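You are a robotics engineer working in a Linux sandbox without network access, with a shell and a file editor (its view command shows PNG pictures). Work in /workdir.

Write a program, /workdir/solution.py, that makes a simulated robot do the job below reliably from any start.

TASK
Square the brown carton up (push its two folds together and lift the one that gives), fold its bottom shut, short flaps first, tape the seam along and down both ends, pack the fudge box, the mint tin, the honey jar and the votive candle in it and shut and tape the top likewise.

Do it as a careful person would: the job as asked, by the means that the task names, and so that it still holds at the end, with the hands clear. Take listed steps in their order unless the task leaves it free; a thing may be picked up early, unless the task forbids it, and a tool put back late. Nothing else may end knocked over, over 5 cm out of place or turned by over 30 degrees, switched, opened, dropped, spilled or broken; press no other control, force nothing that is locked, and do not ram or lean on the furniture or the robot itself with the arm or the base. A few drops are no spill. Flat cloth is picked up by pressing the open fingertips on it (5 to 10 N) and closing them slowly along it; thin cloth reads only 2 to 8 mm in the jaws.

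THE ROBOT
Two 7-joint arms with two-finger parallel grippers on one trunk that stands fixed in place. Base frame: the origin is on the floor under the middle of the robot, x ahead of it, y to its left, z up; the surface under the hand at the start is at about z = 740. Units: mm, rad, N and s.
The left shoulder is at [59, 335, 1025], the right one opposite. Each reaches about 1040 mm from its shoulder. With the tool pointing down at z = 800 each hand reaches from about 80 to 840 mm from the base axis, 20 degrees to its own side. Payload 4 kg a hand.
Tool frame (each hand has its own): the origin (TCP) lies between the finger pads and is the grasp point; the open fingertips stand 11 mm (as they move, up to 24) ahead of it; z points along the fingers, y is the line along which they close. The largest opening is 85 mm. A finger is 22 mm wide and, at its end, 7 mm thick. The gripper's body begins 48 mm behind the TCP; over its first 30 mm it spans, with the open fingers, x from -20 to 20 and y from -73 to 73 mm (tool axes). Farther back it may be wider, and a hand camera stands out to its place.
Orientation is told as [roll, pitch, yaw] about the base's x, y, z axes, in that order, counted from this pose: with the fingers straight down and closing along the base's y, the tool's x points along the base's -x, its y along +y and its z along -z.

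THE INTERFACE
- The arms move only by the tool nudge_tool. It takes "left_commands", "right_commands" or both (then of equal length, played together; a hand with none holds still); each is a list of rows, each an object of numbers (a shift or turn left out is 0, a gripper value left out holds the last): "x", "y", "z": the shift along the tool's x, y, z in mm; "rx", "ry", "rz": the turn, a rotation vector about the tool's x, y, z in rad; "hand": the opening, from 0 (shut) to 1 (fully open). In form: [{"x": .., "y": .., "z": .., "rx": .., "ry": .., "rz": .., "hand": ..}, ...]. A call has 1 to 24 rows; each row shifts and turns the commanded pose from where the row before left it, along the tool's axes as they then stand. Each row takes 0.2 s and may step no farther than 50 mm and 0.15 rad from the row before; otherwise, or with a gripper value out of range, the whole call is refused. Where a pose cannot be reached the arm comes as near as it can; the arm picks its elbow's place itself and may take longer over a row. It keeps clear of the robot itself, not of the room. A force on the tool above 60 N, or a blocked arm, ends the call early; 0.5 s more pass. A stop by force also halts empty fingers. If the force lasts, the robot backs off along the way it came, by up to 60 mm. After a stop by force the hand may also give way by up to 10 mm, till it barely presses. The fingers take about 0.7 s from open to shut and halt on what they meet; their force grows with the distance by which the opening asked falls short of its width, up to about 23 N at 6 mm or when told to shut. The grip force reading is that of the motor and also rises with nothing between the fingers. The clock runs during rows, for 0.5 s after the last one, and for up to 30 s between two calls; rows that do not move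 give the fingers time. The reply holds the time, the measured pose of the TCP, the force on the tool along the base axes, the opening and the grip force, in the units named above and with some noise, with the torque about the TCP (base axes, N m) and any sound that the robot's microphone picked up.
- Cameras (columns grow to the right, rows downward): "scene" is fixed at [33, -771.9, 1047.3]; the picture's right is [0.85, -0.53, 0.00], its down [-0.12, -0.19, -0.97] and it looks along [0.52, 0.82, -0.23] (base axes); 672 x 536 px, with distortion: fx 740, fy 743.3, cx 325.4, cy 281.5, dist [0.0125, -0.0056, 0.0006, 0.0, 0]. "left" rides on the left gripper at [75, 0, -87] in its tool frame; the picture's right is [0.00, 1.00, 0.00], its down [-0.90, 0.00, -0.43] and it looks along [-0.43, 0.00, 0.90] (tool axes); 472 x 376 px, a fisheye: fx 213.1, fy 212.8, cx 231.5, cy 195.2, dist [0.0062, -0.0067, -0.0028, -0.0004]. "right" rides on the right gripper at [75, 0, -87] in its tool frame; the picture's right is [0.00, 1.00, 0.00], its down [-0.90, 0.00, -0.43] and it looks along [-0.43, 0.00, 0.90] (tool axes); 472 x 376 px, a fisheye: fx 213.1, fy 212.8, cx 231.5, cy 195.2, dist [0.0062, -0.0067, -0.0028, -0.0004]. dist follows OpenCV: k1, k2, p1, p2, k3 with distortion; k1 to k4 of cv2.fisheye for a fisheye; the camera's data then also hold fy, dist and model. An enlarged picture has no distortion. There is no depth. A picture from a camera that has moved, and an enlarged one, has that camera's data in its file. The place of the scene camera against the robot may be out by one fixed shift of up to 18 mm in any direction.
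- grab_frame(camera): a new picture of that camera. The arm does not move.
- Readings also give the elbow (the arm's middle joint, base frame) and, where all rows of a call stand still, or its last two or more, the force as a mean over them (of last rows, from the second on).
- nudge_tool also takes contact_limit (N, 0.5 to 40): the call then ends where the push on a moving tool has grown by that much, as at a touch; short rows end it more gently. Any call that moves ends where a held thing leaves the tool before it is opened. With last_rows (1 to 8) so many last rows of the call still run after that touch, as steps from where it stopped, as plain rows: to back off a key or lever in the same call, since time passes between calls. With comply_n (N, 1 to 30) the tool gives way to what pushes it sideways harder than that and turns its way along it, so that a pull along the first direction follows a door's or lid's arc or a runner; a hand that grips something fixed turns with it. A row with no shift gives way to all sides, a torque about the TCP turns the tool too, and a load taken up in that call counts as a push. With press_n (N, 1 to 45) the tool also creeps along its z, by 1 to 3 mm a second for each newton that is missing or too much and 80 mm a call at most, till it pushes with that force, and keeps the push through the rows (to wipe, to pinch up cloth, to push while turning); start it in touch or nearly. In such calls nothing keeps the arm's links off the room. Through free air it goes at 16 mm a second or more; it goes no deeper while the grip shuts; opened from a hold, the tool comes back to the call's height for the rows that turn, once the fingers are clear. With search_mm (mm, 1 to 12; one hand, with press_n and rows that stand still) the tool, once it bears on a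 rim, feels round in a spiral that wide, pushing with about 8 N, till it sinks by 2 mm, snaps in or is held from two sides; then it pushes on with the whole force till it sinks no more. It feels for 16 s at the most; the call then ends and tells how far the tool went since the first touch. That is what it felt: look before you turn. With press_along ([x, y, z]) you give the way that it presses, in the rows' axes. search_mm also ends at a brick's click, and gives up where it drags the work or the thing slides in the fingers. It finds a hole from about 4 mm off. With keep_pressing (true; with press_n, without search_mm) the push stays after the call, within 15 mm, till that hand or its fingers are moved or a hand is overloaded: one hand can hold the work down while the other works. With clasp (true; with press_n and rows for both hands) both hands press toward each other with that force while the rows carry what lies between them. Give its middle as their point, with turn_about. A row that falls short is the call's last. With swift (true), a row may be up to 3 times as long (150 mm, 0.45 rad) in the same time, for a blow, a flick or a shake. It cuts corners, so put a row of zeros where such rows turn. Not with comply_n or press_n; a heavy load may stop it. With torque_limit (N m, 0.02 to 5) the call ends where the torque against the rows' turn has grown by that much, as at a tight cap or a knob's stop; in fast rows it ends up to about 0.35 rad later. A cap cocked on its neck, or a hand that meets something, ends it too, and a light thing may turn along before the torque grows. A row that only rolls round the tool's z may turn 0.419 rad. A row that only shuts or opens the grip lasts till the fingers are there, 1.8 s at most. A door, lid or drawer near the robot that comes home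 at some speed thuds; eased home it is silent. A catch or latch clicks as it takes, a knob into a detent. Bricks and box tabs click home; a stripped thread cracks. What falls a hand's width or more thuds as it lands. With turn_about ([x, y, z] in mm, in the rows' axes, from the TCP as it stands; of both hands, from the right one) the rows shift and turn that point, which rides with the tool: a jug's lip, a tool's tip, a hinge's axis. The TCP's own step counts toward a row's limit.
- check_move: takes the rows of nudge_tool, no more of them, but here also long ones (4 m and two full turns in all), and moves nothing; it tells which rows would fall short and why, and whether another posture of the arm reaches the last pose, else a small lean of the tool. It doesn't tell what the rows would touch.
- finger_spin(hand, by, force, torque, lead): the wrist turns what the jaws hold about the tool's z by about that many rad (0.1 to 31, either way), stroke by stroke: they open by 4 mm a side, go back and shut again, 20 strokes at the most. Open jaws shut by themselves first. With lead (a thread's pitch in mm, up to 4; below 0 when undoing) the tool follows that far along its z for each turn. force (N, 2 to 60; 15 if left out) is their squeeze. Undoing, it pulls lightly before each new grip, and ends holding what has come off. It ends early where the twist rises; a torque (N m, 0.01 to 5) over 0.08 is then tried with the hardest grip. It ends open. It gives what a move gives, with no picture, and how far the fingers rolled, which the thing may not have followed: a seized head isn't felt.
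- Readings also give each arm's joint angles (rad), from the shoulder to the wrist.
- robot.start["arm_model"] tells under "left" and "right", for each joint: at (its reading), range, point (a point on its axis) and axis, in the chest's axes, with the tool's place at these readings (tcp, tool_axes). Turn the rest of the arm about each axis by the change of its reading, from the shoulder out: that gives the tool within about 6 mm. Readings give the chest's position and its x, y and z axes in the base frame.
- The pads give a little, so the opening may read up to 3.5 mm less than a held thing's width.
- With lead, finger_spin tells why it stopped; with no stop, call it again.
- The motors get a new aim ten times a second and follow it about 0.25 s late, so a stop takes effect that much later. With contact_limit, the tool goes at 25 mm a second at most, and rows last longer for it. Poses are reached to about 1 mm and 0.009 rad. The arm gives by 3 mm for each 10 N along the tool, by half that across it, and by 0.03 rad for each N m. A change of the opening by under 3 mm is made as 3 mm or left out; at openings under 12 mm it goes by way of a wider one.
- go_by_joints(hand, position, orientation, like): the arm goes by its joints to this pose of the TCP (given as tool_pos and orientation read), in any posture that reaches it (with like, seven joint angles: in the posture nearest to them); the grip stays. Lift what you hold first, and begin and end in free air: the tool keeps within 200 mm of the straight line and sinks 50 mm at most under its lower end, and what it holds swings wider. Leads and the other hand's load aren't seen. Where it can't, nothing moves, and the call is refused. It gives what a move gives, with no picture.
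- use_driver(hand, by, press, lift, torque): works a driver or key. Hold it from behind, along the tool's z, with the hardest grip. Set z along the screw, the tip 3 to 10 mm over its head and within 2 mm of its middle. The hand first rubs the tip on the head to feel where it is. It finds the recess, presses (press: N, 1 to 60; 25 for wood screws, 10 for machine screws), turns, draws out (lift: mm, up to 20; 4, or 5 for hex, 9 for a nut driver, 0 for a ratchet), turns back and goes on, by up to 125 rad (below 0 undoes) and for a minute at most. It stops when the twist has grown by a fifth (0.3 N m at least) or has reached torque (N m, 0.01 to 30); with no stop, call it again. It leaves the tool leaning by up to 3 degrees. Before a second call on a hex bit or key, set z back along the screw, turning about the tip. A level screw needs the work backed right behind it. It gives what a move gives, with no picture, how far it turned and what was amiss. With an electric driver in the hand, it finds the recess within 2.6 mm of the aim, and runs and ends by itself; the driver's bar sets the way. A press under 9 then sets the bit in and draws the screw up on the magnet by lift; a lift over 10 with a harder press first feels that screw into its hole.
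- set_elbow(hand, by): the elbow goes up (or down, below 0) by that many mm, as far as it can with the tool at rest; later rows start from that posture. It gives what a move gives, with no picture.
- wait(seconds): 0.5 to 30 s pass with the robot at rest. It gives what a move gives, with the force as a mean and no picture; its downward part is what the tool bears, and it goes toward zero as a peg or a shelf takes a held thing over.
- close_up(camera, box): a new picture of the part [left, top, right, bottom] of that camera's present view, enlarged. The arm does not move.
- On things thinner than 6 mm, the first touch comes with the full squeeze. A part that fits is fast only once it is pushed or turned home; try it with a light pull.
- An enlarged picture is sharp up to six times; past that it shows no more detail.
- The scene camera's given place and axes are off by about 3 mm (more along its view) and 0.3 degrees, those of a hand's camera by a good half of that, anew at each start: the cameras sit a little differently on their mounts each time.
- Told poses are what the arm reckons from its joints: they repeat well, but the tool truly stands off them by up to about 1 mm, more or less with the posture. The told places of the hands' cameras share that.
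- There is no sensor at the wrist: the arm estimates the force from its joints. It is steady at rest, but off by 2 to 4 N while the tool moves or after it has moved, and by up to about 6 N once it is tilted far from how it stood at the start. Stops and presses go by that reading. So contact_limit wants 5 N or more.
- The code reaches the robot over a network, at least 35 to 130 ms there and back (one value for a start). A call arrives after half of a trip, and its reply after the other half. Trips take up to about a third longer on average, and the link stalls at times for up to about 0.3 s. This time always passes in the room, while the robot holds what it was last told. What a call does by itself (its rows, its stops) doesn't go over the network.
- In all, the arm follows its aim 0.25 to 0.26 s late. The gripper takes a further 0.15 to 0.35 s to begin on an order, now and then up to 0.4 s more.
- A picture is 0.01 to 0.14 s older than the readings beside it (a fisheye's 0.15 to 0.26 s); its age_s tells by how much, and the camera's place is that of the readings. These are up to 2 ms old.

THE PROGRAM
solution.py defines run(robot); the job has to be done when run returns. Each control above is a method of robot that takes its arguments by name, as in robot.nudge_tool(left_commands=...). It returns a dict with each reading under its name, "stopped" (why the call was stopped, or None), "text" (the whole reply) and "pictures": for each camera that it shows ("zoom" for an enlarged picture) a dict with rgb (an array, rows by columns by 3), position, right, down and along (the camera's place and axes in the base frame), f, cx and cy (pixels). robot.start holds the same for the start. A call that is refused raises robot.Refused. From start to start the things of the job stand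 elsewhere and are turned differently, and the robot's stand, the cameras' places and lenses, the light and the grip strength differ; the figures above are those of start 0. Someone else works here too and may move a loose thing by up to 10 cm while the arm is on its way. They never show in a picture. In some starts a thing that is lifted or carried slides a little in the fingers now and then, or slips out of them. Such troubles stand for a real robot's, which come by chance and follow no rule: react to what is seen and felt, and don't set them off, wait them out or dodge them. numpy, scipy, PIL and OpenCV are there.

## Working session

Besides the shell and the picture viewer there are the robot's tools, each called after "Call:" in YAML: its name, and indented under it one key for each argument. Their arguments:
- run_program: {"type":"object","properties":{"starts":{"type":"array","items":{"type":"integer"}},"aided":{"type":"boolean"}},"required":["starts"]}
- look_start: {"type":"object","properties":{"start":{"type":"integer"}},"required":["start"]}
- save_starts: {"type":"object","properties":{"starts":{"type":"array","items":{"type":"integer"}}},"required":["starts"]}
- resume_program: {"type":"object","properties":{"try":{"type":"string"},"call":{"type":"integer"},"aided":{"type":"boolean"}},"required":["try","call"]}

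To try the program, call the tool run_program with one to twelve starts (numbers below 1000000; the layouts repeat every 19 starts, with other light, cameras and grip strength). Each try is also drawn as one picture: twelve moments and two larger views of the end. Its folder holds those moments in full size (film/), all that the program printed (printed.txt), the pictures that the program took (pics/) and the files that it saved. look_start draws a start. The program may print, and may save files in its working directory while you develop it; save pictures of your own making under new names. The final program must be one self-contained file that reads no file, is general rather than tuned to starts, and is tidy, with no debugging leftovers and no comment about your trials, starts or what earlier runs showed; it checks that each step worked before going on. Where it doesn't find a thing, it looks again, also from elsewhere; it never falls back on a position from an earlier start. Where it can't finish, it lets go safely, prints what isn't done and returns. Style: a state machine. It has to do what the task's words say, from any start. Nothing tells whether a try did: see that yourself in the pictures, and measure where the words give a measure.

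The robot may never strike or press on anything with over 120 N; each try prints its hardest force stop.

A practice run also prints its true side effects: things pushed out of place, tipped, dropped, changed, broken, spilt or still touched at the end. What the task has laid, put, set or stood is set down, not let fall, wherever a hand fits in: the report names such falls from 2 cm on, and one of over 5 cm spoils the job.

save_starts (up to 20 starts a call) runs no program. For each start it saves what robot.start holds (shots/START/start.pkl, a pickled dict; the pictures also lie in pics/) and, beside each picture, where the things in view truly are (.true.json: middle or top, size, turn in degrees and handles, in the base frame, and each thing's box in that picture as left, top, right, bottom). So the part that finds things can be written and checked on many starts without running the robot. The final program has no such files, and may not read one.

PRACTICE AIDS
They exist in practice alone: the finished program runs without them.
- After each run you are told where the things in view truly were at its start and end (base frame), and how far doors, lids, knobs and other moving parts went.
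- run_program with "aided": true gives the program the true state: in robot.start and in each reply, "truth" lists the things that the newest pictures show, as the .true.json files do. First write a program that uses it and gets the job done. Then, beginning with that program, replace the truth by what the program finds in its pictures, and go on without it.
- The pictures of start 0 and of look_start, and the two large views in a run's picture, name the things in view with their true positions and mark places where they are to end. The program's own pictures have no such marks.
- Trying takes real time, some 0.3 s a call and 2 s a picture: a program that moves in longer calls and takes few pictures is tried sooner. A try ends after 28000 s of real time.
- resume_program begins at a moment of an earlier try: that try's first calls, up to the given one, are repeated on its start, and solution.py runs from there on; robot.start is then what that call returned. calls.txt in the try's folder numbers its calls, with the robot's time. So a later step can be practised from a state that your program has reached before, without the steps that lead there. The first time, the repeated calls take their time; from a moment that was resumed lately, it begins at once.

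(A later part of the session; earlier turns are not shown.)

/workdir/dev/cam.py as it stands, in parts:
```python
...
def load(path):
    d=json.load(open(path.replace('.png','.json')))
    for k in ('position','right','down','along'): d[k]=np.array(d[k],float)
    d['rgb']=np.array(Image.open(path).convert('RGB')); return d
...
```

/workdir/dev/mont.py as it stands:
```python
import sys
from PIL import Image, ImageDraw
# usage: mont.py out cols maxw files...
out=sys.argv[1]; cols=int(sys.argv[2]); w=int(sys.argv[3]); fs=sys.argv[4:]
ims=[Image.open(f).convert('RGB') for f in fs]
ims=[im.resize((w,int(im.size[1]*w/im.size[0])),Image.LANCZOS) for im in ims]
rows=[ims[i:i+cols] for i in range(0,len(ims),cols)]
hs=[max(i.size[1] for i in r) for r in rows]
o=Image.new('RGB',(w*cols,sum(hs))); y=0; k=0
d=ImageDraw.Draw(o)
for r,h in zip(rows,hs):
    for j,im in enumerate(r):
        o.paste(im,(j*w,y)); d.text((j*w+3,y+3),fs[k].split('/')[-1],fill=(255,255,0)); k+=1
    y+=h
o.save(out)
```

```bash
cd /workdir; cat > dev/base.py <<'EOF'
import math, json
import numpy as np
import cv2
from scipy.spatial.transform import Rotation as Rot
np.set_printoptions(precision=2, suppress=True, linewidth=200)
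R0 = np.diag([-1.0, 1.0, -1.0])
LOGF=[]
def log(*a):
    if not LOGF: LOGF.append(open('log.txt','w'))
    print(*a,file=LOGF[0],flush=True)
def A(*v): return np.array(v, float)
Z=A(0,0,1); X=A(1,0,0); Y=A(0,1,0)
def unit(v):
    v=np.asarray(v,float); return v/np.linalg.norm(v)
def rad(d): return math.radians(d)
def rot(axis, ang): return cv2.Rodrigues(unit(axis)*ang)[0]
def rotvec(R): return Rot.from_matrix(R).as_rotvec()
def rpy2R(o): return Rot.from_euler('xyz', o).as_matrix() @ R0
def R2rpy(R): return Rot.from_matrix(R@R0.T).as_euler('xyz')
def frame(z, y):
    z=unit(z); y=np.asarray(y,float); y=unit(y-z*(y@z)); return np.column_stack([np.cross(y,z),y,z])
def framex(z,x): return frame(z,np.cross(z,x))
def tip(w): return 11+math.sqrt(56.8**2-(37.06-(85-w)/2)**2)-43.04
class Arm:
    def __init__(s,start,h):
        m=start['arm_model'][h]; C=np.array(start['chest axes'],float).T; c=np.array(start['chest position'],float)
        s.at=np.array(m['at']); s.lo,s.hi=np.array(m['range']).T
        s.pt=np.array(m['point'])@C.T+c; s.ax=np.array([unit(a) for a in m['axis']])@C.T
        s.tcp=C@np.array(m['tcp'])+c; s.R=Rot.from_matrix(C@np.array(m['tool_axes']).T).as_matrix()
    def fk(s,q):
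        R=np.eye(3); t=np.zeros(3); pts=np.empty((7,3)); axs=np.empty((7,3))
        for i in range(7):
            pts[i]=R@s.pt[i]+t; axs[i]=R@s.ax[i]
            Q=cv2.Rodrigues(axs[i]*(q[i]-s.at[i]))[0]
            R=Q@R; t=Q@(t-pts[i])+pts[i]
        return R@s.tcp+t,R@s.R,pts,axs
    def ik(s,p,R,q,iters=40,clip=True):
        q=np.array(q,float)
        for _ in range(iters):
            pp,RR,pts,axs=s.fk(q)
            e=np.r_[(p-pp)/300,cv2.Rodrigues(R@RR.T)[0].ravel()]
            n=np.linalg.norm(e)
            if n<1e-3: return q,True
            J=np.vstack([np.cross(axs,pp-pts).T/300,axs.T])
            d=J.T@np.linalg.solve(J@J.T+1e-3*np.eye(6),e)
            q=q+d*min(1,0.5/np.abs(d).max())
            if clip: q=np.clip(q,s.lo+0.02,s.hi-0.02)
        return q,False
    def postures(s,p,R,n=40):
        rng=np.random.default_rng(0); out=[]
        for _ in range(n):
            q0=rng.uniform([-1.5,0,-2,0.6,-2.5,-1.8,-3],[1.5,1.3,2,2.3,2.5,1.8,3])
            q,ok=s.ik(p,R,q0,clip=False)
            q=(q+np.pi)%(2*np.pi)-np.pi
            m=np.minimum(q-s.lo,s.hi-q).min()
            if ok and m>0.03: out.append((min(m,0.7)+s.fk(q)[2][3][2]/300-0.1*abs(q[4])-0.1*abs(q[2]),q))
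        return [q for _,q in sorted(out,key=lambda x:-x[0])]
class Rob:
    def __init__(s, robot):
        s.r=robot; s.last=robot.start; s.p={}; s.R={}
        s.arm={h:Arm(robot.start,h) for h in ('left','right')}
        s.sync()
    def sync(s,hs=('left','right')):
        for h in hs:
            s.p[h]=np.array(s.last[h+'_tool_pos']); s.R[h]=rpy2R(s.last[h+'_orientation'])
    def pose(s,h): return np.array(s.last[h+'_tool_pos']),rpy2R(s.last[h+'_orientation'])
    def note(s):
        keys=tuple(k for k in s.last if k not in('text',))
        for l in s.last['text'].split('\n'):
            if not l.startswith(('time_s','left_','right_','chest','left joints','right joints')): log('   TXT',l[:400])
    def jump(s,h,p,R,like=None):
        if like is None: like=s.arm[h].postures(p,R)[0]
        s.last=s.r.go_by_joints(hand=h,position=[float(v) for v in p],orientation=[float(v) for v in R2rpy(R)],like=[float(v) for v in like])
        s.note(); log('jump',h,like,s.last[h+'_joint angles']); s.sync([h])
    def rows(s,h,way,step=45,ang=0.14):
        p,R=s.p[h],s.R[h]; out=[]
        for w in way:
            q,Q=w[0],w[1]
            q=p if q is None else np.asarray(q,float); Q=R if Q is None else Q
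            rv=rotvec(R.T@Q)
            n=max(1,int(math.ceil(max(np.linalg.norm(q-p)/step,np.linalg.norm(rv)/ang))))
            for i in range(1,n+1):
                out.append((p+(q-p)*i/n, R@Rot.from_rotvec(rv*i/n).as_matrix(), w[2] if len(w)>2 else None))
            p,R=q,Q
        return out
    def play(s, poses, **kw):
        n=max(len(v) for v in poses.values())
        for k in range(0,n,24):
            args={}
            for h,v in poses.items():
                v=v+[v[-1]]*(n-len(v)); p,R=s.p[h],s.R[h]; rows=[]
                for q,Q,g in v[k:k+24]:
                    d=R.T@(q-p); rv=rotvec(R.T@Q)
                    row=dict(zip(('x','y','z','rx','ry','rz'),map(float,[*d,*rv])))
                    if g is not None: row['hand']=float(g)
                    rows.append(row); p,R=q,Q
                args[h+'_commands']=rows; s.p[h],s.R[h]=p,R
            s.last=s.r.nudge_tool(**args,**kw); s.note()
            if s.last['stopped']:
                log('STOP',s.last['stopped']); s.sync(poses); break
            if 'press_n' in kw or 'comply_n' in kw: s.sync(poses)
            for h in poses:
                if np.linalg.norm(s.pose(h)[0]-s.p[h])>15: log('FAR',h,s.pose(h)[0]-s.p[h],s.last[h+'_joint angles']); s.sync([h])
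        return s.last
    def go(s,left=None,right=None,step=45,ang=0.14,**kw):
        poses={h:s.rows(h,w,step,ang) for h,w in (('left',left),('right',right)) if w}
        return s.play(poses,**kw)
    def truth(s,cam='scene'):
        r=s.r.grab_frame(camera=cam) if cam else s.last
        t=r['truth']; t=t['things'] if isinstance(t,dict) else t
        return {x['name'].replace('brown carton ','').replace(' flap',''):x for x in t}
    def st(s,tag='',cam='scene'):
        T=s.truth(cam); c=T.get('brown carton',{'centre':0,'yaw':0,'tilt':0})
        ang=' '.join('%s=%d'%(''.join(w[0] for w in n.split()),x['now']) for n,x in sorted(T.items()) if 'now' in x)
        L=s.last; f=lambda v:'[%.0f %.0f %.0f]'%tuple(v); g=lambda v:'[%.1f %.1f %.1f]'%tuple(v)
        log(tag,'t=%.0f'%L['time_s'],f(c['centre']) if c['centre'] else '',c['yaw'],c['tilt'],ang,'FL',g(L['left_ft_force']),'FR',g(L['right_ft_force']),'eL',f(s.pose('left')[0]-s.p['left']),'eR',f(s.pose('right')[0]-s.p['right']))
        return T
EOF
cat > /tmp/a.py <<'EOF'
exec(open('dev/base.py').read())
import pickle,time
s=pickle.load(open('shots/0/start.pkl','rb'))
a=Arm(s,'right')
print(a.fk(np.array([1.185, 0.396, 1.126, 1.88, -0.457, 0.62, -3.014]))[:2])
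t=time.time()
for q in a.postures(A(450,-400,850),frame(-Z,-X))[:5]: print(q,a.fk(q)[2][3])
print(time.time()-t)
for i in range(19):
    s=pickle.load(open('shots/%d/start.pkl'%i,'rb')); print(i,s['left_joint angles'],s['right_joint angles'])
EOF
python3 /tmp/a.py
cat dev/base.py > solution.py; cat >> solution.py <<'EOF'
def run(robot):
    b=Rob(robot)
    T=b.truth(None); c=T['brown carton']; a=rad(c['yaw']+90)
    eu=A(math.cos(a),math.sin(a),0); ev=np.cross(Z,eu); o=A(*c['centre'][:2],740)
    P=lambda u,v,z:o+eu*u+ev*v+Z*z
    Rl=rot(eu,rad(-35))@frame(-Z,-ev)
    Rr=frame(-Z,-eu)
    L=lambda u,v,z:P(u,v,z)-Rl[:,2]*tip(0)
    Rt=lambda u,v,z:P(u,v,z)-Rr[:,2]*tip(68)
    b.jump('right',Rt(0,-290,220),Rr)
    b.jump('left',L(0,130,220),Rl)
    b.go(left=[(L(0,130,120),Rl,0),(L(0,125,20),Rl)],right=[(Rt(0,-290,120),Rr,0.8),(Rt(0,-285,20),Rr)]); b.st('over')
    b.go(left=[(L(0,122,5.5),Rl)],right=[(Rt(0,-282,2),Rr)],step=10); b.st('down')
    b.go(left=[(L(0,114,5.5),Rl)],step=5); b.st('left in')
    for v in (-276,-273,-270,-268):
        b.go(right=[(Rt(0,v,2),Rr)],step=5); b.st('in %d'%v)
    last=2
    for th in (6,12,20,30,45,60,75,90,100):
        way=[]
        for t in np.linspace(last,th,4)[1:]:
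            way.append((Rt(0,-110-149*math.cos(rad(t))-11+2,max(2,150*math.sin(rad(t))-5-min(t,20))),Rr))
        b.go(right=way,step=10); last=th; b.st('th %d'%th)
    b.go(right=[(b.p['right']-ev*100,Rr)],step=10); b.st('back')
    b.last=robot.wait(seconds=5); b.st('wait')
EOF
cat > dev/last.sh <<'EOF'
#!/bin/bash
ls -d /workdir/runs/* | sort -V | tail -${1:-1} | head -1
EOF
chmod +x dev/last.sh
```

```text
(array([ 560.02, -200.3 ,  998.73]), array([[-0.88,  0.  ,  0.48],
       [ 0.  ,  1.  , -0.01],
       [-0.48, -0.01, -0.88]]))
[-0.26  0.48 -0.11  1.96  0.08  0.71 -1.47] [ 245.79 -385.81 1398.15]
[-0.28  0.48 -0.14  1.96  0.1   0.71 -1.49] [ 245.25 -389.34 1397.87]
[-0.01  0.48  0.24  1.97 -0.17  0.71 -1.23] [ 254.76 -336.72 1397.7 ]
[-0.42  0.5  -0.33  1.95  0.24  0.72 -1.62] [ 241.57 -416.75 1394.31]
[ 0.03  0.48  0.28  1.97 -0.2   0.72 -1.19] [ 256.13 -330.38 1397.04]
0.06220507621765137
0 [-0.162, 0.384, -0.56, 1.45, 0.204, 1.365, 2.731] [-0.377, 0.574, -1.086, 1.422, 0.506, 1.442, 2.438]
1 [-0.679, 0.855, -1.391, 1.477, 0.838, 1.497, 2.44] [-0.119, 0.335, -0.766, 1.52, 0.234, 1.381, 2.477]
2 [0.353, 0.401, -0.346, 1.267, 0.134, 1.496, 2.459] [0.194, 0.469, 0.867, 1.354, -0.358, 1.478, -2.489]
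3 [-0.18, 0.436, -0.623, 1.518, 0.26, 1.271, 2.665] [-0.428, 0.539, -1.127, 1.368, 0.483, 1.525, 2.484]
4 [0.555, 0.545, 0.894, 1.515, -0.433, 1.29, -2.754] [-0.028, 0.545, -0.663, 1.33, 0.33, 1.379, 2.513]
5 [0.599, 0.827, -0.269, 0.565, 0.201, 1.761, 2.398] [-0.007, 0.248, 0.623, 1.541, -0.145, 1.401, -2.499]
6 [-0.199, 0.487, -0.73, 1.477, 0.328, 1.304, 2.581] [-0.311, 0.529, -0.922, 1.466, 0.424, 1.356, 2.506]
7 [-0.208, 0.447, -0.719, 1.412, 0.293, 1.391, 2.628] [-0.454, 0.588, -1.007, 1.422, 0.496, 1.398, 2.581]
8 [-0.33, 0.487, -0.942, 1.368, 0.391, 1.478, 2.553] [0.054, 0.593, -0.649, 1.264, 0.349, 1.398, 2.463]
9 [0.089, 0.649, 0.742, 1.271, -0.428, 1.381, -2.513] [0.304, 0.379, -0.353, 1.398, 0.129, 1.386, 2.487]
10 [-0.735, 0.543, -1.178, 1.597, 0.515, 1.349, 2.635] [0.183, 0.41, -0.539, 1.408, 0.209, 1.381, 2.417]
11 [0.15, 0.6, -0.559, 1.19, 0.307, 1.433, 2.471] [0.223, 0.506, 0.862, 1.487, -0.387, 1.326, -2.471]
12 [-0.012, 0.325, -0.635, 1.503, 0.194, 1.379, 2.506] [-0.452, 0.476, -0.937, 1.599, 0.396, 1.271, 2.592]
13 [0.358, 0.621, -0.344, 0.902, 0.199, 1.642, 2.515] [0.593, 0.625, 1.297, 1.55, -0.606, 1.428, -2.396]
14 [-0.173, 0.342, -0.532, 1.4, 0.171, 1.447, 2.786] [-0.389, 0.499, -0.89, 1.6, 0.403, 1.237, 2.566]
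15 [0.236, 0.41, -0.459, 1.447, 0.182, 1.328, 2.435] [0.592, 0.71, 1.237, 1.517, -0.675, 1.398, -2.454]
16 [0.211, 0.37, -0.466, 1.375, 0.164, 1.435, 2.47] [0.49, 0.611, 0.92, 1.431, -0.487, 1.339, -2.688]
17 [-0.007, 0.574, -0.679, 1.319, 0.356, 1.37, 2.478] [-0.693, 0.644, -1.435, 1.553, 0.639, 1.503, 2.384]
18 [0.243, 0.393, -0.442, 1.414, 0.168, 1.372, 2.454] [-0.857, 0.681, -1.581, 1.639, 0.682, 1.524, 2.377]
```

Call:
run_program:
  starts: [0]
  aided: true

```text
start 0: the program ran to its end; ended at 50 s after 38 calls; force stops 0; side effects: none; picture: runs/004_start0/film.png
truly, at the start (base frame, mm): brown carton middle [431.0, -118.0, 742.0], turned -86.0 degrees; fudge box middle [534.0, 71.0, 755.0], turned -25.0 degrees; brown carton inside top [386.0, -121.0, 818.0], turned -86.0 degrees; mint tin middle [408.0, 101.0, 752.0], turned 139.0 degrees; honey jar middle [459.0, 184.0, 761.0], turned -97.0 degrees; votive candle middle [539.0, 175.0, 759.0], turned -90.0 degrees; brown carton back top flap middle [530.0, -261.0, 751.0], turned to 0.0 degrees (shut 90.0, open 0.0); brown carton back wall middle [442.0, -268.0, 751.0], turned to 178.0 degrees (shut 90.0, open 0.0); brown carton right top flap middle [529.0, -296.0, 744.0], turned to -0.0 degrees (shut 90.0, open 0.0); brown carton right wall middle [444.0, -303.0, 744.0], turned to 2.0 degrees (shut 90.0, open 0.0); brown carton front top flap middle [519.0, -112.0, 742.0], turned to 0.0 degrees (shut 90.0, open 0.0); brown carton left top flap middle [513.0, -77.0, 748.0], turned to 0.0 degrees (shut 90.0, open 0.0); brown carton left wall middle [428.0, -83.0, 748.0], turned to 2.0 degrees (shut 90.0, open 0.0); brown carton back bottom flap middle [353.0, -274.0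, 751.0], turned to 0.0 degrees (shut 90.0, open 0.0); brown carton right bottom flap middle [360.0, -309.0, 744.0], turned to -0.0 degrees (shut 90.0, open 0.0); brown carton front bottom flap middle [342.0, -125.0, 742.0], turned to 0.0 degrees (shut 90.0, open 0.0)
truly, at the end (base frame, mm): brown carton middle [430.0, -54.0, 742.0], turned -90.0 degrees; fudge box middle [537.0, 86.0, 755.0], turned -14.0 degrees; brown carton inside top [385.0, -55.0, 819.0], turned -90.0 degrees; mint tin middle [408.0, 101.0, 752.0], turned 139.0 degrees; honey jar middle [459.0, 184.0, 761.0], turned -97.0 degrees; votive candle middle [539.0, 175.0, 759.0], turned -90.0 degrees; brown carton left wall middle [430.0, -19.0, 748.0], turned to 2.0 degrees (shut 90.0, open 0.0); brown carton left bottom flap middle [345.0, -20.0, 748.0], turned to 0.1 degrees (shut 90.0, open 0.0); brown carton left top flap middle [515.0, -19.0, 748.0], turned to 0.1 degrees (shut 90.0, open 0.0); brown carton front bottom flap middle [341.0, -55.0, 742.0], turned to -0.0 degrees (shut 90.0, open 0.0); brown carton front top flap middle [519.0, -54.0, 742.0], turned to 0.1 degrees (shut 90.0, open 0.0); brown carton right wall middle [431.0, -240.0, 744.0], turned to 2.0 degrees (shut 90.0, open 0.0); brown carton back wall middle [431.0, -204.0, 751.0], turned to 178.0 degrees (shut 90.0, open 0.0); brown carton right top flap middle [516.0, -239.0, 744.0], turned to -0.0 degrees (shut 90.0, open 0.0); brown carton right bottom flap middle [346.0, -240.0, 744.0], turned to -0.0 degrees (shut 90.0, open 0.0); brown carton back top flap middle [520.0, -204.0, 751.0], turned to 0.4 degrees (shut 90.0, open 0.0)
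truly, parts that move: brown carton back top flap turns from 90 (shut) to 0 (open) degrees: 0 at the start, 0 to 0.4 on the way, 0.4 at the end; brown carton back wall turns from 90 (shut) to 0 (open) degrees: 178 at the start, 178 to 178 on the way, 178 at the end; brown carton right top flap turns from 90 (shut) to 0 (open) degrees: -0 at the start, -0 to -0 on the way, -0 at the end; brown carton right wall turns from 90 (shut) to 0 (open) degrees: 2 at the start, 2 to 2 on the way, 2 at the end; brown carton front top flap turns from 90 (shut) to 0 (open) degrees: 0 at the start, 0 to 0.1 on the way, 0.1 at the end; brown carton left top flap turns from 90 (shut) to 0 (open) degrees: 0 at the start, 0 to 0.1 on the way, 0.1 at the end; brown carton left wall turns from 90 (shut) to 0 (open) degrees: 2 at the start, 2 to 2.1 on the way, 2 at the end; brown carton back bottom flap turns from 90 (shut) to 0 (open) degrees: 0 at the start, 0 to 0.4 on the way, 0.4 at the end
```

```bash
cd /workdir; ls $(dev/last.sh); cat $(dev/last.sh)/log.txt
```

```text
calls.txt
film
film.png
log.txt
pics
printed.txt
solution.py
jump right [-0.2   0.29  0.    1.75 -0.    1.1  -1.3 ] [-0.159, 0.284, 0.052, 1.756, -0.017, 1.1, -1.286]
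jump left [ 0.18  0.31 -0.22  1.93 -0.73  0.76  0.06] [0.19, 0.304, -0.197, 1.937, -0.744, 0.764, 0.072]
over t=22 [431 -118 742] -86.0 0 bb=0 bt=0 bw=178 lb=0 lt=0 lw=2 rb=0 rt=0 rw=2 FL [-0.2 1.0 1.1] FR [0.7 0.9 -2.2] eL [0 1 -1] eR [-1 0 0]
down t=23 [431 -118 742] -86.0 0 bb=0 bt=0 bw=178 lb=0 lt=0 lw=2 rb=0 rt=0 rw=2 FL [-0.1 0.8 -0.2] FR [2.2 0.5 0.8] eL [1 1 0] eR [-1 0 0]
left in t=24 [431 -118 742] -86.0 0 bw=178 fb=0 ft=0 lb=0 lt=0 lw=2 rb=0 rt=0 rw=2 FL [1.2 3.0 -0.3] FR [1.6 0.7 0.6] eL [0 1 -0] eR [-1 0 0]
in -276 t=25 [431 -118 742] -86.0 0 bb=0 bt=0 bw=178 lb=0 lt=0 lw=2 rb=0 rt=0 rw=2 FL [1.2 3.0 -0.2] FR [-0.6 -0.5 0.0] eL [0 0 -0] eR [-1 0 -0]
in -273 t=26 [431 -118 742] -86.0 0 bb=0 bt=0 bw=178 lb=0 lt=0 lw=2 rb=0 rt=0 rw=2 FL [1.2 3.1 -0.2] FR [0.3 -1.5 -0.5] eL [0 0 -0] eR [0 0 0]
in -270 t=27 [431 -117 742] -86.0 0 bb=0 bt=0 bw=178 lb=0 lt=0 lw=2 rb=0 rt=0 rw=2 FL [1.3 3.0 -0.3] FR [1.1 1.2 0.1] eL [0 0 -0] eR [-0 1 0]
in -268 t=28 [431 -115 742] -86.0 0 bb=0 bt=0 bw=178 lb=0 lt=0 lw=2 rb=0 rt=0 rw=2 FL [1.2 3.4 0.0] FR [1.9 -0.1 -1.2] eL [0 1 -0] eR [-0 -0 0]
th 6 t=29 [431 -115 742] -86.0 0 bb=0 bt=0 bw=178 lb=0 lt=0 lw=2 rb=0 rt=0 rw=2 FL [1.2 4.4 0.2] FR [1.9 -1.3 -1.3] eL [0 1 -0] eR [-0 -0 -0]
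th 12 t=30 [432 -114 745] -86.0 1 bb=0 bt=0 bw=178 lb=0 lt=0 lw=2 rb=0 rt=0 rw=2 FL [1.4 6.3 0.0] FR [0.7 -2.5 -1.3] eL [0 2 -0] eR [-0 -1 0]
th 20 t=31 [432 -111 748] -86.0 3 bb=0 bt=0 bw=178 lb=0 lt=0 lw=2 rb=0 rt=0 rw=2 FL [1.1 9.7 1.6] FR [-1.0 -8.7 -0.6] eL [1 4 -0] eR [0 -4 1]
th 30 t=32 [432 -107 756] -86.0 7 bb=0 bt=0 bw=178 fb=0 lb=0 lt=0 lw=2 rb=0 rt=0 rw=2 FL [0.0 13.0 4.5] FR [1.4 -13.5 0.8] eL [2 7 0] eR [1 -8 2]
th 45 t=34 [432 -89 765] -86.0 12 bb=0 bw=178 fb=0 ft=0 lb=0 lt=0 lw=2 rb=0 rt=0 rw=2 FL [1.5 16.4 15.4] FR [2.7 -21.6 2.7] eL [2 7 5] eR [1 -10 3]
FAR right [  1.4  -20.87   5.84] [0.065, 0.422, 0.063, 1.977, 0.007, 0.74, -1.525]
th 60 t=36 [432 -75 773] -87.0 17 bb=0 bw=178 fb=0 ft=0 lb=0 lt=0 lw=2 rb=0 rt=0 rw=2 FL [-1.2 26.7 23.8] FR [2.8 -39.9 10.0] eL [3 13 8] eR [0 0 0]
   TXT stops so far: 1
   TXT stopped in row 8 (right hand): the arm was blocked; the commanded pose is now the measured one
STOP stopped in row 8 (right hand): the arm was blocked; the commanded pose is now the measured one
th 75 t=38 [430 -54 742] -90.0 0 bt=0 bw=178 fb=0 ft=0 lb=0 lt=0 lw=2 rb=0 rt=0 rw=2 FL [2.0 1.8 -0.2] FR [2.6 0.3 0.0] eL [3 15 10] eR [0 0 0]
   TXT stops so far: 1
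th 90 t=41 [430 -54 742] -90.0 0 bb=0 bt=0 bw=178 fb=0 ft=0 lb=0 lt=0 lw=2 rt=0 rw=2 FL [1.0 2.3 -1.6] FR [-0.5 0.3 -0.9] eL [3 15 10] eR [-1 2 1]
   TXT stops so far: 1
th 100 t=42 [430 -54 742] -90.0 0 bb=0 bt=0 bw=178 fb=0 ft=0 lb=0 lt=0 lw=2 rt=0 rw=2 FL [0.8 2.4 -1.6] FR [0.5 -0.4 0.8] eL [3 15 10] eR [-1 2 1]
   TXT stops so far: 1
back t=45 [430 -54 742] -90.0 0 bt=0 bw=178 fb=0 ft=0 lb=0 lt=0 lw=2 rb=0 rt=0 rw=2 FL [0.8 2.4 -1.6] FR [0.7 1.3 -0.6] eL [3 15 10] eR [0 1 1]
wait t=50 [430 -54 742] -90.0 0 bt=0 bw=178 fb=0 ft=0 lb=0 lt=0 lw=2 rb=0 rt=0 rw=2 FL [1.0 2.5 -1.6] FR [0.4 2.1 -0.4] eL [3 15 10] eR [-0 1 0]
```

```bash
cd /workdir; cat dev/base.py > solution.py; cat >> solution.py <<'EOF'
def run(robot):
    b=Rob(robot)
    T=b.truth(None); c=T['brown carton']; a=rad(c['yaw']+90)
    eu=A(math.cos(a),math.sin(a),0); ev=np.cross(Z,eu); o=A(*c['centre'][:2],740)
    P=lambda u,v,z:o+eu*u+ev*v+Z*z
    Rl=frame(-Z,eu)
    Rr=frame(-Z,-eu)
    L=lambda u,v,z:P(u,v,z)-Rl[:,2]*tip(68)
    Rt=lambda u,v,z:P(u,v,z)-Rr[:,2]*tip(68)
    b.jump('right',Rt(0,-290,220),Rr)
    b.jump('left',L(0,130,220),Rl)
    b.go(left=[(L(0,130,120),Rl,0.8),(L(0,130,20),Rl)],right=[(Rt(0,-290,120),Rr,0.8),(Rt(0,-285,20),Rr)]); b.st('over')
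    b.go(left=[(L(0,130,1),Rl)],right=[(Rt(0,-282,2),Rr)],step=10); b.st('down',None)
    b.go(left=[(L(0,122,1),Rl)],step=5); b.st('left in',None)
    for v in (-274,-271,-268,-265,-262,-259,-256,-253):
        b.go(right=[(Rt(0,v,2),Rr)],step=5); T=b.st('in %d'%v,None)
        if T['left wall']['now']>5: break
    b.st('pic')
    robot.close_up(camera='scene',box=[400,400,600,536])
    robot.grab_frame(camera='left')
    robot.grab_frame(camera='right')
EOF
```

```text
(no output)
```

Call:
run_program:
  starts: [0]
  aided: true

```text
start 0: the program ran to its end; ended at 37 s after 18 calls; force stops 0; side effects: favor carton is still touched; favor carton right is still touched; favor carton back is still touched; favor carton left is still touched; picture: runs/005_start0/film.png
truly, at the start (base frame, mm): brown carton middle [431.0, -118.0, 742.0], turned -86.0 degrees; fudge box middle [534.0, 71.0, 755.0], turned -25.0 degrees; brown carton inside top [386.0, -121.0, 818.0], turned -86.0 degrees; mint tin middle [408.0, 101.0, 752.0], turned 139.0 degrees; honey jar middle [459.0, 184.0, 761.0], turned -97.0 degrees; votive candle middle [539.0, 175.0, 759.0], turned -90.0 degrees; brown carton back top flap middle [530.0, -261.0, 751.0], turned to 0.0 degrees (shut 90.0, open 0.0); brown carton back wall middle [442.0, -268.0, 751.0], turned to 178.0 degrees (shut 90.0, open 0.0); brown carton right top flap middle [529.0, -296.0, 744.0], turned to -0.0 degrees (shut 90.0, open 0.0); brown carton right wall middle [444.0, -303.0, 744.0], turned to 2.0 degrees (shut 90.0, open 0.0); brown carton front top flap middle [519.0, -112.0, 742.0], turned to 0.0 degrees (shut 90.0, open 0.0); brown carton left top flap middle [513.0, -77.0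, 748.0], turned to 0.0 degrees (shut 90.0, open 0.0); brown carton left wall middle [428.0, -83.0, 748.0], turned to 2.0 degrees (shut 90.0, open 0.0); brown carton back bottom flap middle [353.0, -274.0, 751.0], turned to 0.0 degrees (shut 90.0, open 0.0); brown carton right bottom flap middle [360.0, -309.0, 744.0], turned to -0.0 degrees (shut 90.0, open 0.0); brown carton front bottom flap middle [342.0, -125.0, 742.0], turned to 0.0 degrees (shut 90.0, open 0.0)
truly, at the end (base frame, mm): brown carton middle [432.0, -109.0, 742.0], turned -86.0 degrees; fudge box middle [534.0, 71.0, 755.0], turned -25.0 degrees; brown carton inside top [387.0, -112.0, 819.0], turned -86.0 degrees; mint tin middle [408.0, 101.0, 752.0], turned 139.0 degrees; honey jar middle [459.0, 184.0, 761.0], turned -97.0 degrees; votive candle middle [539.0, 175.0, 759.0], turned -90.0 degrees; brown carton left wall middle [429.0, -74.0, 748.0], turned to 2.0 degrees (shut 90.0, open 0.0); brown carton right wall middle [444.0, -294.0, 745.0], turned to 2.0 degrees (shut 90.0, open 0.0); brown carton left bottom flap middle [344.0, -80.0, 748.0], turned to 0.0 degrees (shut 90.0, open 0.0); brown carton back wall middle [442.0, -259.0, 751.0], turned to 178.0 degrees (shut 90.0, open 0.0); brown carton right bottom flap middle [359.0, -299.0, 745.0], turned to -0.0 degrees (shut 90.0, open 0.0); brown carton left top flap middle [514.0, -68.0, 748.0], turned to 0.0 degrees (shut 90.0, open 0.0); brown carton right top flap middle [529.0, -288.0, 745.0], turned to -0.0 degrees (shut 90.0, open 0.0); brown carton back bottom flap middle [353.0, -264.0, 751.0], turned to 0.0 degrees (shut 90.0, open 0.0); brown carton front bottom flap middle [343.0, -115.0, 742.0], turned to 0.0 degrees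 (shut 90.0, open 0.0); brown carton back top flap middle [530.0, -253.0, 751.0], turned to 0.0 degrees (shut 90.0, open 0.0)
truly, parts that move: brown carton back top flap turns from 90 (shut) to 0 (open) degrees: 0 at the start, 0 to 0 on the way, 0 at the end; brown carton back wall turns from 90 (shut) to 0 (open) degrees: 178 at the start, 178 to 178 on the way, 178 at the end; brown carton right top flap turns from 90 (shut) to 0 (open) degrees: -0 at the start, -0 to -0 on the way, -0 at the end; brown carton right wall turns from 90 (shut) to 0 (open) degrees: 2 at the start, 2 to 2 on the way, 2 at the end; brown carton front top flap turns from 90 (shut) to 0 (open) degrees: 0 at the start, 0 to 0 on the way, 0 at the end; brown carton left top flap turns from 90 (shut) to 0 (open) degrees: 0 at the start, 0 to 0 on the way, 0 at the end; brown carton left wall turns from 90 (shut) to 0 (open) degrees: 2 at the start, 2 to 2 on the way, 2 at the end; brown carton back bottom flap turns from 90 (shut) to 0 (open) degrees: 0 at the start, 0 to 0 on the way, 0 at the end
```

```bash
cd /workdir; cat $(dev/last.sh)/log.txt; D=$(dev/last.sh); python3 dev/mont.py pics/m.png 2 640 $(ls $D/pics/*.png | tail -4)
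```

```text
jump right [-0.2   0.29  0.    1.75 -0.    1.1  -1.3 ] [-0.159, 0.284, 0.052, 1.756, -0.017, 1.1, -1.286]
jump left [ 0.83  0.47  0.17  1.48 -0.08  1.2  -2.29] [0.852, 0.468, 0.206, 1.482, -0.101, 1.204, -2.272]
over t=29 [431 -118 742] -86.0 0 bw=178 fb=0 ft=0 lb=0 lt=0 lw=2 rb=0 rt=0 rw=2 FL [-0.4 1.2 -1.2] FR [0.1 -0.1 -0.7] eL [1 0 1] eR [-1 0 0]
down t=30 [431 -118 742] -86.0 0 bw=178 fb=0 ft=0 lb=0 lt=0 lw=2 rb=0 rt=0 rw=2 FL [-0.1 0.4 0.4] FR [1.1 0.0 -1.0] eL [1 -0 0] eR [-0 1 1]
left in t=30 [431 -118 742] -86.0 0 bw=178 fb=0 ft=0 lb=0 lt=0 lw=2 rb=0 rt=0 rw=2 FL [0.7 1.9 -0.9] FR [1.1 -0.2 -1.0] eL [1 -0 1] eR [-0 0 1]
in -274 t=32 [431 -118 742] -86.0 0 bw=178 fb=0 ft=0 lb=0 lt=0 lw=2 rb=0 rt=0 rw=2 FL [0.7 2.0 -1.0] FR [-0.4 -0.2 0.6] eL [1 -0 1] eR [-0 -0 1]
in -271 t=32 [431 -118 742] -86.0 0 bb=0 bt=0 bw=178 lb=0 lt=0 lw=2 rb=0 rt=0 rw=2 FL [0.7 1.8 -0.9] FR [0.6 0.9 -1.0] eL [1 -0 1] eR [-1 0 1]
in -268 t=33 [431 -116 742] -86.0 0 bb=0 bw=178 fb=0 lb=0 lt=0 lw=2 rb=0 rt=0 rw=2 FL [0.9 3.8 0.2] FR [-0.9 -3.6 -0.3] eL [1 1 0] eR [-0 -1 1]
in -265 t=34 [432 -115 742] -86.0 0 bb=0 bw=178 fb=0 lb=0 lt=0 lw=2 rb=0 rt=0 rw=2 FL [0.1 5.5 1.8] FR [-0.9 -5.5 -1.0] eL [1 2 0] eR [0 -3 1]
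in -262 t=34 [432 -113 742] -86.0 0 bb=0 bw=178 fb=0 lb=0 lt=0 lw=2 rb=0 rt=0 rw=2 FL [0.7 7.4 2.4] FR [0.4 -8.6 -1.3] eL [1 4 0] eR [1 -4 1]
in -259 t=35 [432 -112 742] -86.0 0 bb=0 bw=178 fb=0 lb=0 lt=0 lw=2 rb=0 rt=0 rw=2 FL [0.7 9.5 3.9] FR [-0.2 -10.8 -0.6] eL [2 5 0] eR [0 -6 1]
in -256 t=36 [432 -110 742] -86.0 0 bb=0 bw=178 fb=0 lb=0 lt=0 lw=2 rb=0 rt=0 rw=2 FL [0.2 11.3 3.4] FR [0.3 -13.5 -0.6] eL [2 7 0] eR [1 -7 1]
in -253 t=37 [432 -109 742] -86.0 0 bb=0 bt=0 bw=178 fb=0 lb=0 lt=0 lw=2 rb=0 rt=0 rw=2 FL [0.0 13.0 3.9] FR [0.2 -17.2 0.2] eL [2 8 0] eR [1 -9 1]
pic t=37 [432 -109 742] -86.0 0 bb=0 bt=0 bw=178 fb=0 lb=0 lt=0 lw=2 rb=0 rt=0 rw=2 FL [0.0 13.0 3.9] FR [0.2 -17.2 0.2] eL [2 8 0] eR [1 -9 1]
```

View /workdir/pics/m.png

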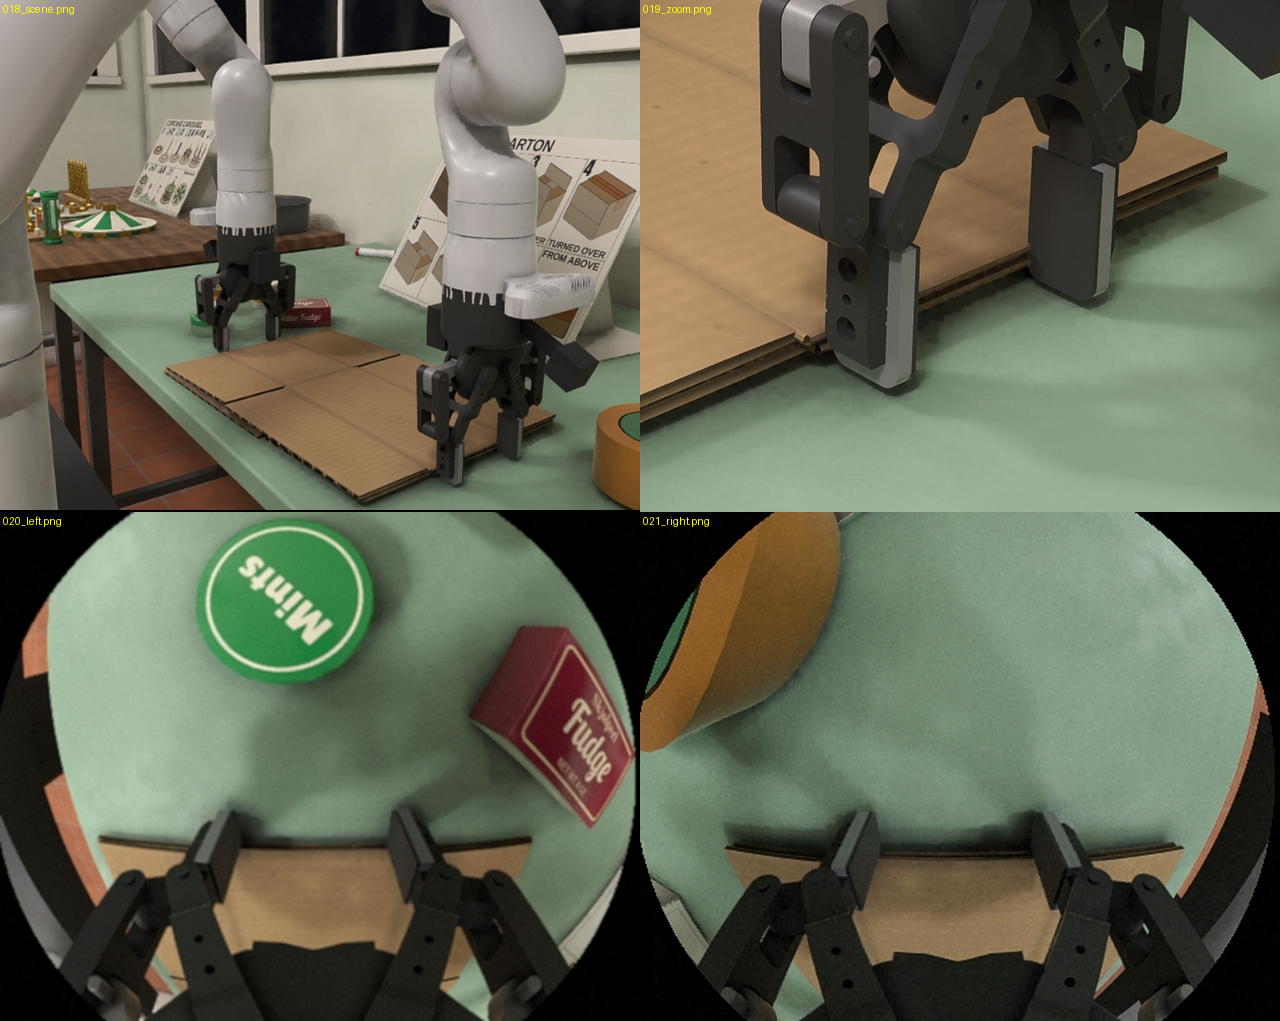

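```bash
cd /workdir; cat runs/005_start0/calls.txt | tail -8; cat dev/base.py > solution.py; cat >> solution.py <<'EOF'
def run(robot):
    b=Rob(robot)
    log(list(robot.start.keys()))
    eu=A(math.cos(rad(4)),math.sin(rad(4)),0); ev=np.cross(Z,eu); o=A(431,-118,740)
    P=lambda u,v,z:o+eu*u+ev*v+Z*z
    Rl=frame(-Z,eu)
    Rr=frame(-Z,-eu)
    L=lambda u,v,z:P(u,v,z)-Rl[:,2]*tip(68)
    Rt=lambda u,v,z:P(u,v,z)-Rr[:,2]*tip(68)
    b.p['left']=L(0,122,1); b.R['left']=Rl; b.p['right']=Rt(0,-253,2); b.R['right']=Rr
    b.st('start')
    for v,z in ((-253,6),(-253,10),(-252,15),(-248,15),(-244,15),(-240,15),(-240,20),(-238,30)):
        b.go(right=[(Rt(0,v,z),Rr)],step=5); T=b.st('in %d %d'%(v,z),None)
    b.st('pic')
    robot.close_up(camera='scene',box=[400,400,600,536])
EOF
```

```text
11 34.5 s nudge_tool
12 35.2 s nudge_tool
13 35.9 s nudge_tool
14 36.7 s nudge_tool
15 36.7 s grab_frame
16 36.8 s close_up
17 36.8 s grab_frame
18 36.9 s grab_frame
```

Call:
resume_program:
  try: "005_start0"
  call: 14
  aided: true

```text
start 0: the program ran to its end; ended at 43 s after 11 calls; force stops 0; side effects: favor carton is still touched; favor carton right is still touched; favor carton back is still touched; favor carton left is still touched; picture: runs/006_start0/film.png
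truly, at the start (base frame, mm): brown carton middle [431.0, -118.0, 742.0], turned -86.0 degrees; fudge box middle [534.0, 71.0, 755.0], turned -25.0 degrees; brown carton inside top [386.0, -121.0, 818.0], turned -86.0 degrees; mint tin middle [408.0, 101.0, 752.0], turned 139.0 degrees; honey jar middle [459.0, 184.0, 761.0], turned -97.0 degrees; votive candle middle [539.0, 175.0, 759.0], turned -90.0 degrees; brown carton back top flap middle [530.0, -261.0, 751.0], turned to 0.0 degrees (shut 90.0, open 0.0); brown carton back wall middle [442.0, -268.0, 751.0], turned to 178.0 degrees (shut 90.0, open 0.0); brown carton right top flap middle [529.0, -296.0, 744.0], turned to -0.0 degrees (shut 90.0, open 0.0); brown carton right wall middle [444.0, -303.0, 744.0], turned to 2.0 degrees (shut 90.0, open 0.0); brown carton front top flap middle [519.0, -112.0, 742.0], turned to 0.0 degrees (shut 90.0, open 0.0); brown carton left top flap middle [513.0, -77.0, 748.0], turned to 0.0 degrees (shut 90.0, open 0.0); brown carton left wall middle [428.0, -83.0, 748.0], turned to 2.0 degrees (shut 90.0, open 0.0); brown carton back bottom flap middle [353.0, -274.0, 751.0], turned to 0.0 degrees (shut 90.0, open 0.0); brown carton right bottom flap middle [360.0, -309.0, 744.0], turned to -0.0 degrees (shut 90.0, open 0.0); brown carton front bottom flap middle [342.0, -125.0, 742.0], turned to 0.0 degrees (shut 90.0, open 0.0)
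truly, at the end (base frame, mm): brown carton middle [431.0, -102.0, 750.0], turned -86.0 degrees; fudge box middle [534.0, 71.0, 755.0], turned -25.0 degrees; brown carton inside top [387.0, -99.0, 827.0], turned -86.0 degrees; mint tin middle [408.0, 101.0, 752.0], turned 139.0 degrees; honey jar middle [459.0, 184.0, 761.0], turned -97.0 degrees; votive candle middle [539.0, 175.0, 759.0], turned -90.0 degrees; brown carton left wall middle [429.0, -66.0, 754.0], turned to 2.0 degrees (shut 90.0, open 0.0); brown carton right wall middle [444.0, -286.0, 767.0], turned to 2.0 degrees (shut 90.0, open 0.0); brown carton left bottom flap middle [344.0, -72.0, 754.0], turned to 0.0 degrees (shut 90.0, open 0.0); brown carton left top flap middle [514.0, -60.0, 754.0], turned to 0.0 degrees (shut 90.0, open 0.0); brown carton right bottom flap middle [359.0, -291.0, 767.0], turned to -0.0 degrees (shut 90.0, open 0.0); brown carton back wall middle [441.0, -250.0, 771.0], turned to 178.0 degrees (shut 90.0, open 0.0); brown carton right top flap middle [528.0, -280.0, 767.0], turned to -0.0 degrees (shut 90.0, open 0.0); brown carton front bottom flap middle [343.0, -107.0, 750.0], turned to 0.0 degrees (shut 90.0, open 0.0); brown carton front top flap middle [520.0, -96.0, 750.0], turned to 0.0 degrees (shut 90.0, open 0.0); brown carton back bottom flap middle [353.0, -256.0, 771.0], turned to 0.0 degrees (shut 90.0, open 0.0)
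truly, parts that move: brown carton back top flap turns from 90 (shut) to 0 (open) degrees: 0 at the start, 0 to 0 on the way, 0 at the end; brown carton back wall turns from 90 (shut) to 0 (open) degrees: 178 at the start, 178 to 178 on the way, 178 at the end; brown carton right top flap turns from 90 (shut) to 0 (open) degrees: -0 at the start, -0 to -0 on the way, -0 at the end; brown carton right wall turns from 90 (shut) to 0 (open) degrees: 2 at the start, 2 to 2 on the way, 2 at the end; brown carton front top flap turns from 90 (shut) to 0 (open) degrees: 0 at the start, 0 to 0 on the way, 0 at the end; brown carton left top flap turns from 90 (shut) to 0 (open) degrees: 0 at the start, 0 to 0 on the way, 0 at the end; brown carton left wall turns from 90 (shut) to 0 (open) degrees: 2 at the start, 2 to 2 on the way, 2 at the end; brown carton back bottom flap turns from 90 (shut) to 0 (open) degrees: 0 at the start, 0 to 0 on the way, 0 at the end
```

```bash
cd /workdir; cat $(dev/last.sh)/log.txt
```

```text
['stopped', 'text', 'time_s', 'left_tool_pos', 'left_orientation', 'left_ft_force', 'left_ft_torque', 'left_width', 'left_gripper_force', 'left_joint angles', 'left_elbow', 'right_tool_pos', 'right_orientation', 'right_ft_force', 'right_ft_torque', 'right_width', 'right_gripper_force', 'right_joint angles', 'right_elbow', "right joints allow a turn about the tool's z of", 'chest position', 'chest axes', 'truth', 'pictures', 'arm_model']
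start t=37 [432 -109 742] -86.0 0 bb=0 bt=0 bw=178 fb=0 lb=0 lt=0 lw=2 rb=0 rt=0 rw=2 FL [0.0 13.0 3.9] FR [0.2 -17.2 0.2] eL [2 8 0] eR [1 -9 1]
in -253 6 t=38 [432 -109 743] -86.0 1 bb=0 bt=0 bw=178 fb=0 lb=0 lt=0 lw=2 rb=0 rt=0 rw=2 FL [-0.1 13.6 4.1] FR [0.3 -16.5 -0.2] eL [2 9 0] eR [1 -8 1]
in -253 10 t=38 [432 -108 744] -86.0 1 bb=0 bw=178 fb=0 ft=0 lb=0 lt=0 lw=2 rb=0 rt=0 rw=2 FL [0.0 13.4 3.6] FR [1.7 -11.9 0.4] eL [2 9 0] eR [0 -8 1]
in -252 15 t=39 [431 -108 746] -86.0 2 bb=0 bw=178 fb=0 ft=0 lb=0 lt=0 lw=2 rb=0 rt=0 rw=2 FL [0.0 13.8 4.2] FR [1.4 -13.0 -0.9] eL [2 9 0] eR [0 -8 1]
in -248 15 t=40 [432 -106 746] -86.0 2 bb=0 bw=178 fb=0 ft=0 lb=0 lt=0 lw=2 rb=0 rt=0 rw=2 FL [-0.1 16.9 5.0] FR [1.4 -18.1 0.0] eL [2 11 0] eR [1 -11 1]
in -244 15 t=41 [432 -104 746] -86.0 2 bb=0 bw=178 fb=0 ft=0 lb=0 lt=0 lw=2 rb=0 rt=0 rw=2 FL [-0.7 19.8 5.9] FR [1.8 -21.5 -0.1] eL [2 13 0] eR [1 -13 1]
in -240 15 t=41 [432 -102 746] -86.0 2 bb=0 bw=178 fb=0 ft=0 lb=0 lt=0 lw=2 rb=0 rt=0 rw=2 FL [-0.8 22.5 7.1] FR [1.1 -25.5 0.2] eL [2 15 0] eR [2 -14 1]
in -240 20 t=42 [432 -102 747] -86.0 3 bb=0 bw=178 fb=0 ft=0 lb=0 lt=0 lw=2 rb=0 rt=0 rw=2 FL [-0.8 22.7 6.8] FR [2.2 -25.3 0.3] eL [2 15 0] eR [1 -14 2]
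in -238 30 t=43 [431 -102 750] -86.0 4 bb=0 bw=178 fb=0 ft=0 lb=0 lt=0 lw=2 rb=0 rt=0 rw=2 FL [-0.9 23.4 7.2] FR [2.2 -25.8 0.2] eL [2 15 -0] eR [1 -15 2]
pic t=43 [431 -102 750] -86.0 4 bb=0 bw=178 fb=0 ft=0 lb=0 lt=0 lw=2 rb=0 rt=0 rw=2 FL [-0.9 23.4 7.2] FR [2.2 -25.8 0.2] eL [2 15 -0] eR [1 -15 2]
```

```bash
cd /workdir; cat dev/base.py > solution.py; cat >> solution.py <<'EOF'
def run(robot):
    b=Rob(robot)
    for tl,tr,ll,lr in ((4,4,0,0),(4,0,15,0),(0,0,30,0),(8,-3,0,0),(8,8,20,20),(2,2,20,20)):
        T=b.truth(None); c=T['brown carton']; a=rad(c['yaw']+90)
        eu=A(math.cos(a),math.sin(a),0); ev=np.cross(Z,eu); o=A(*c['centre'][:2],740)
        P=lambda u,v,z:o+eu*u+ev*v+Z*z
        Rl=rot(eu,rad(-tl))@frame(-Z,eu)
        Rr=rot(eu,rad(tr))@frame(-Z,-eu)
        L=lambda v,z:P(0,110+v,z)-Rl[:,2]*tip(68)+Rl[:,0]*11+Z*22*max(0,-Rl[2,0])
        Rt=lambda v,z:P(0,-260-v,z)-Rr[:,2]*tip(68)+Rr[:,0]*11+Z*22*max(0,-Rr[2,0])
        log('TRIAL',tl,tr,ll,lr)
        b.go(left=[(L(10,15),Rl),(L(6,0),Rl)],right=[(Rt(10,15),Rr),(Rt(6,0),Rr)],step=15)
        def st(tag):
            T=b.truth(None); f=lambda h:'%.1f'%math.degrees(rotvec(b.pose(h)[1]@b.R[h].T)@eu)
            log(tag,T['brown carton']['centre'][2],T['brown carton']['tilt'],[T[k]['now'] for k in ('left wall','right wall') if k in T],'F',b.last['left_ft_force'],b.last['right_ft_force'],'tilt',f('left'),f('right'))
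            return max([T[k]['now'] for k in ('left wall','right wall') if k in T])
        b.go(left=[(L(-4,0),Rl)],right=[(Rt(-4,0),Rr)],step=5)
        done=False
        for d in (8,14,20):
            b.p['left']=L(-d+6 if d>8 else -4,ll if d>8 else 0); b.p['right']=Rt(-d+6 if d>8 else -4,lr if d>8 else 0); b.R['left']=Rl; b.R['right']=Rr
            b.go(left=[(L(-d,ll),Rl)],right=[(Rt(-d,lr),Rr)],step=5)
            if st('d %d'%d)>4: done=True; break
        if done: break
        b.go(left=[(L(-4,0),Rl),(L(10,5),Rl)],right=[(Rt(-4,0),Rr),(Rt(10,5),Rr)],step=8)
    b.st('pic')
EOF
sed -i 's/>15: log/>30: log/' dev/base.py solution.py
```

```text
(no output)
```

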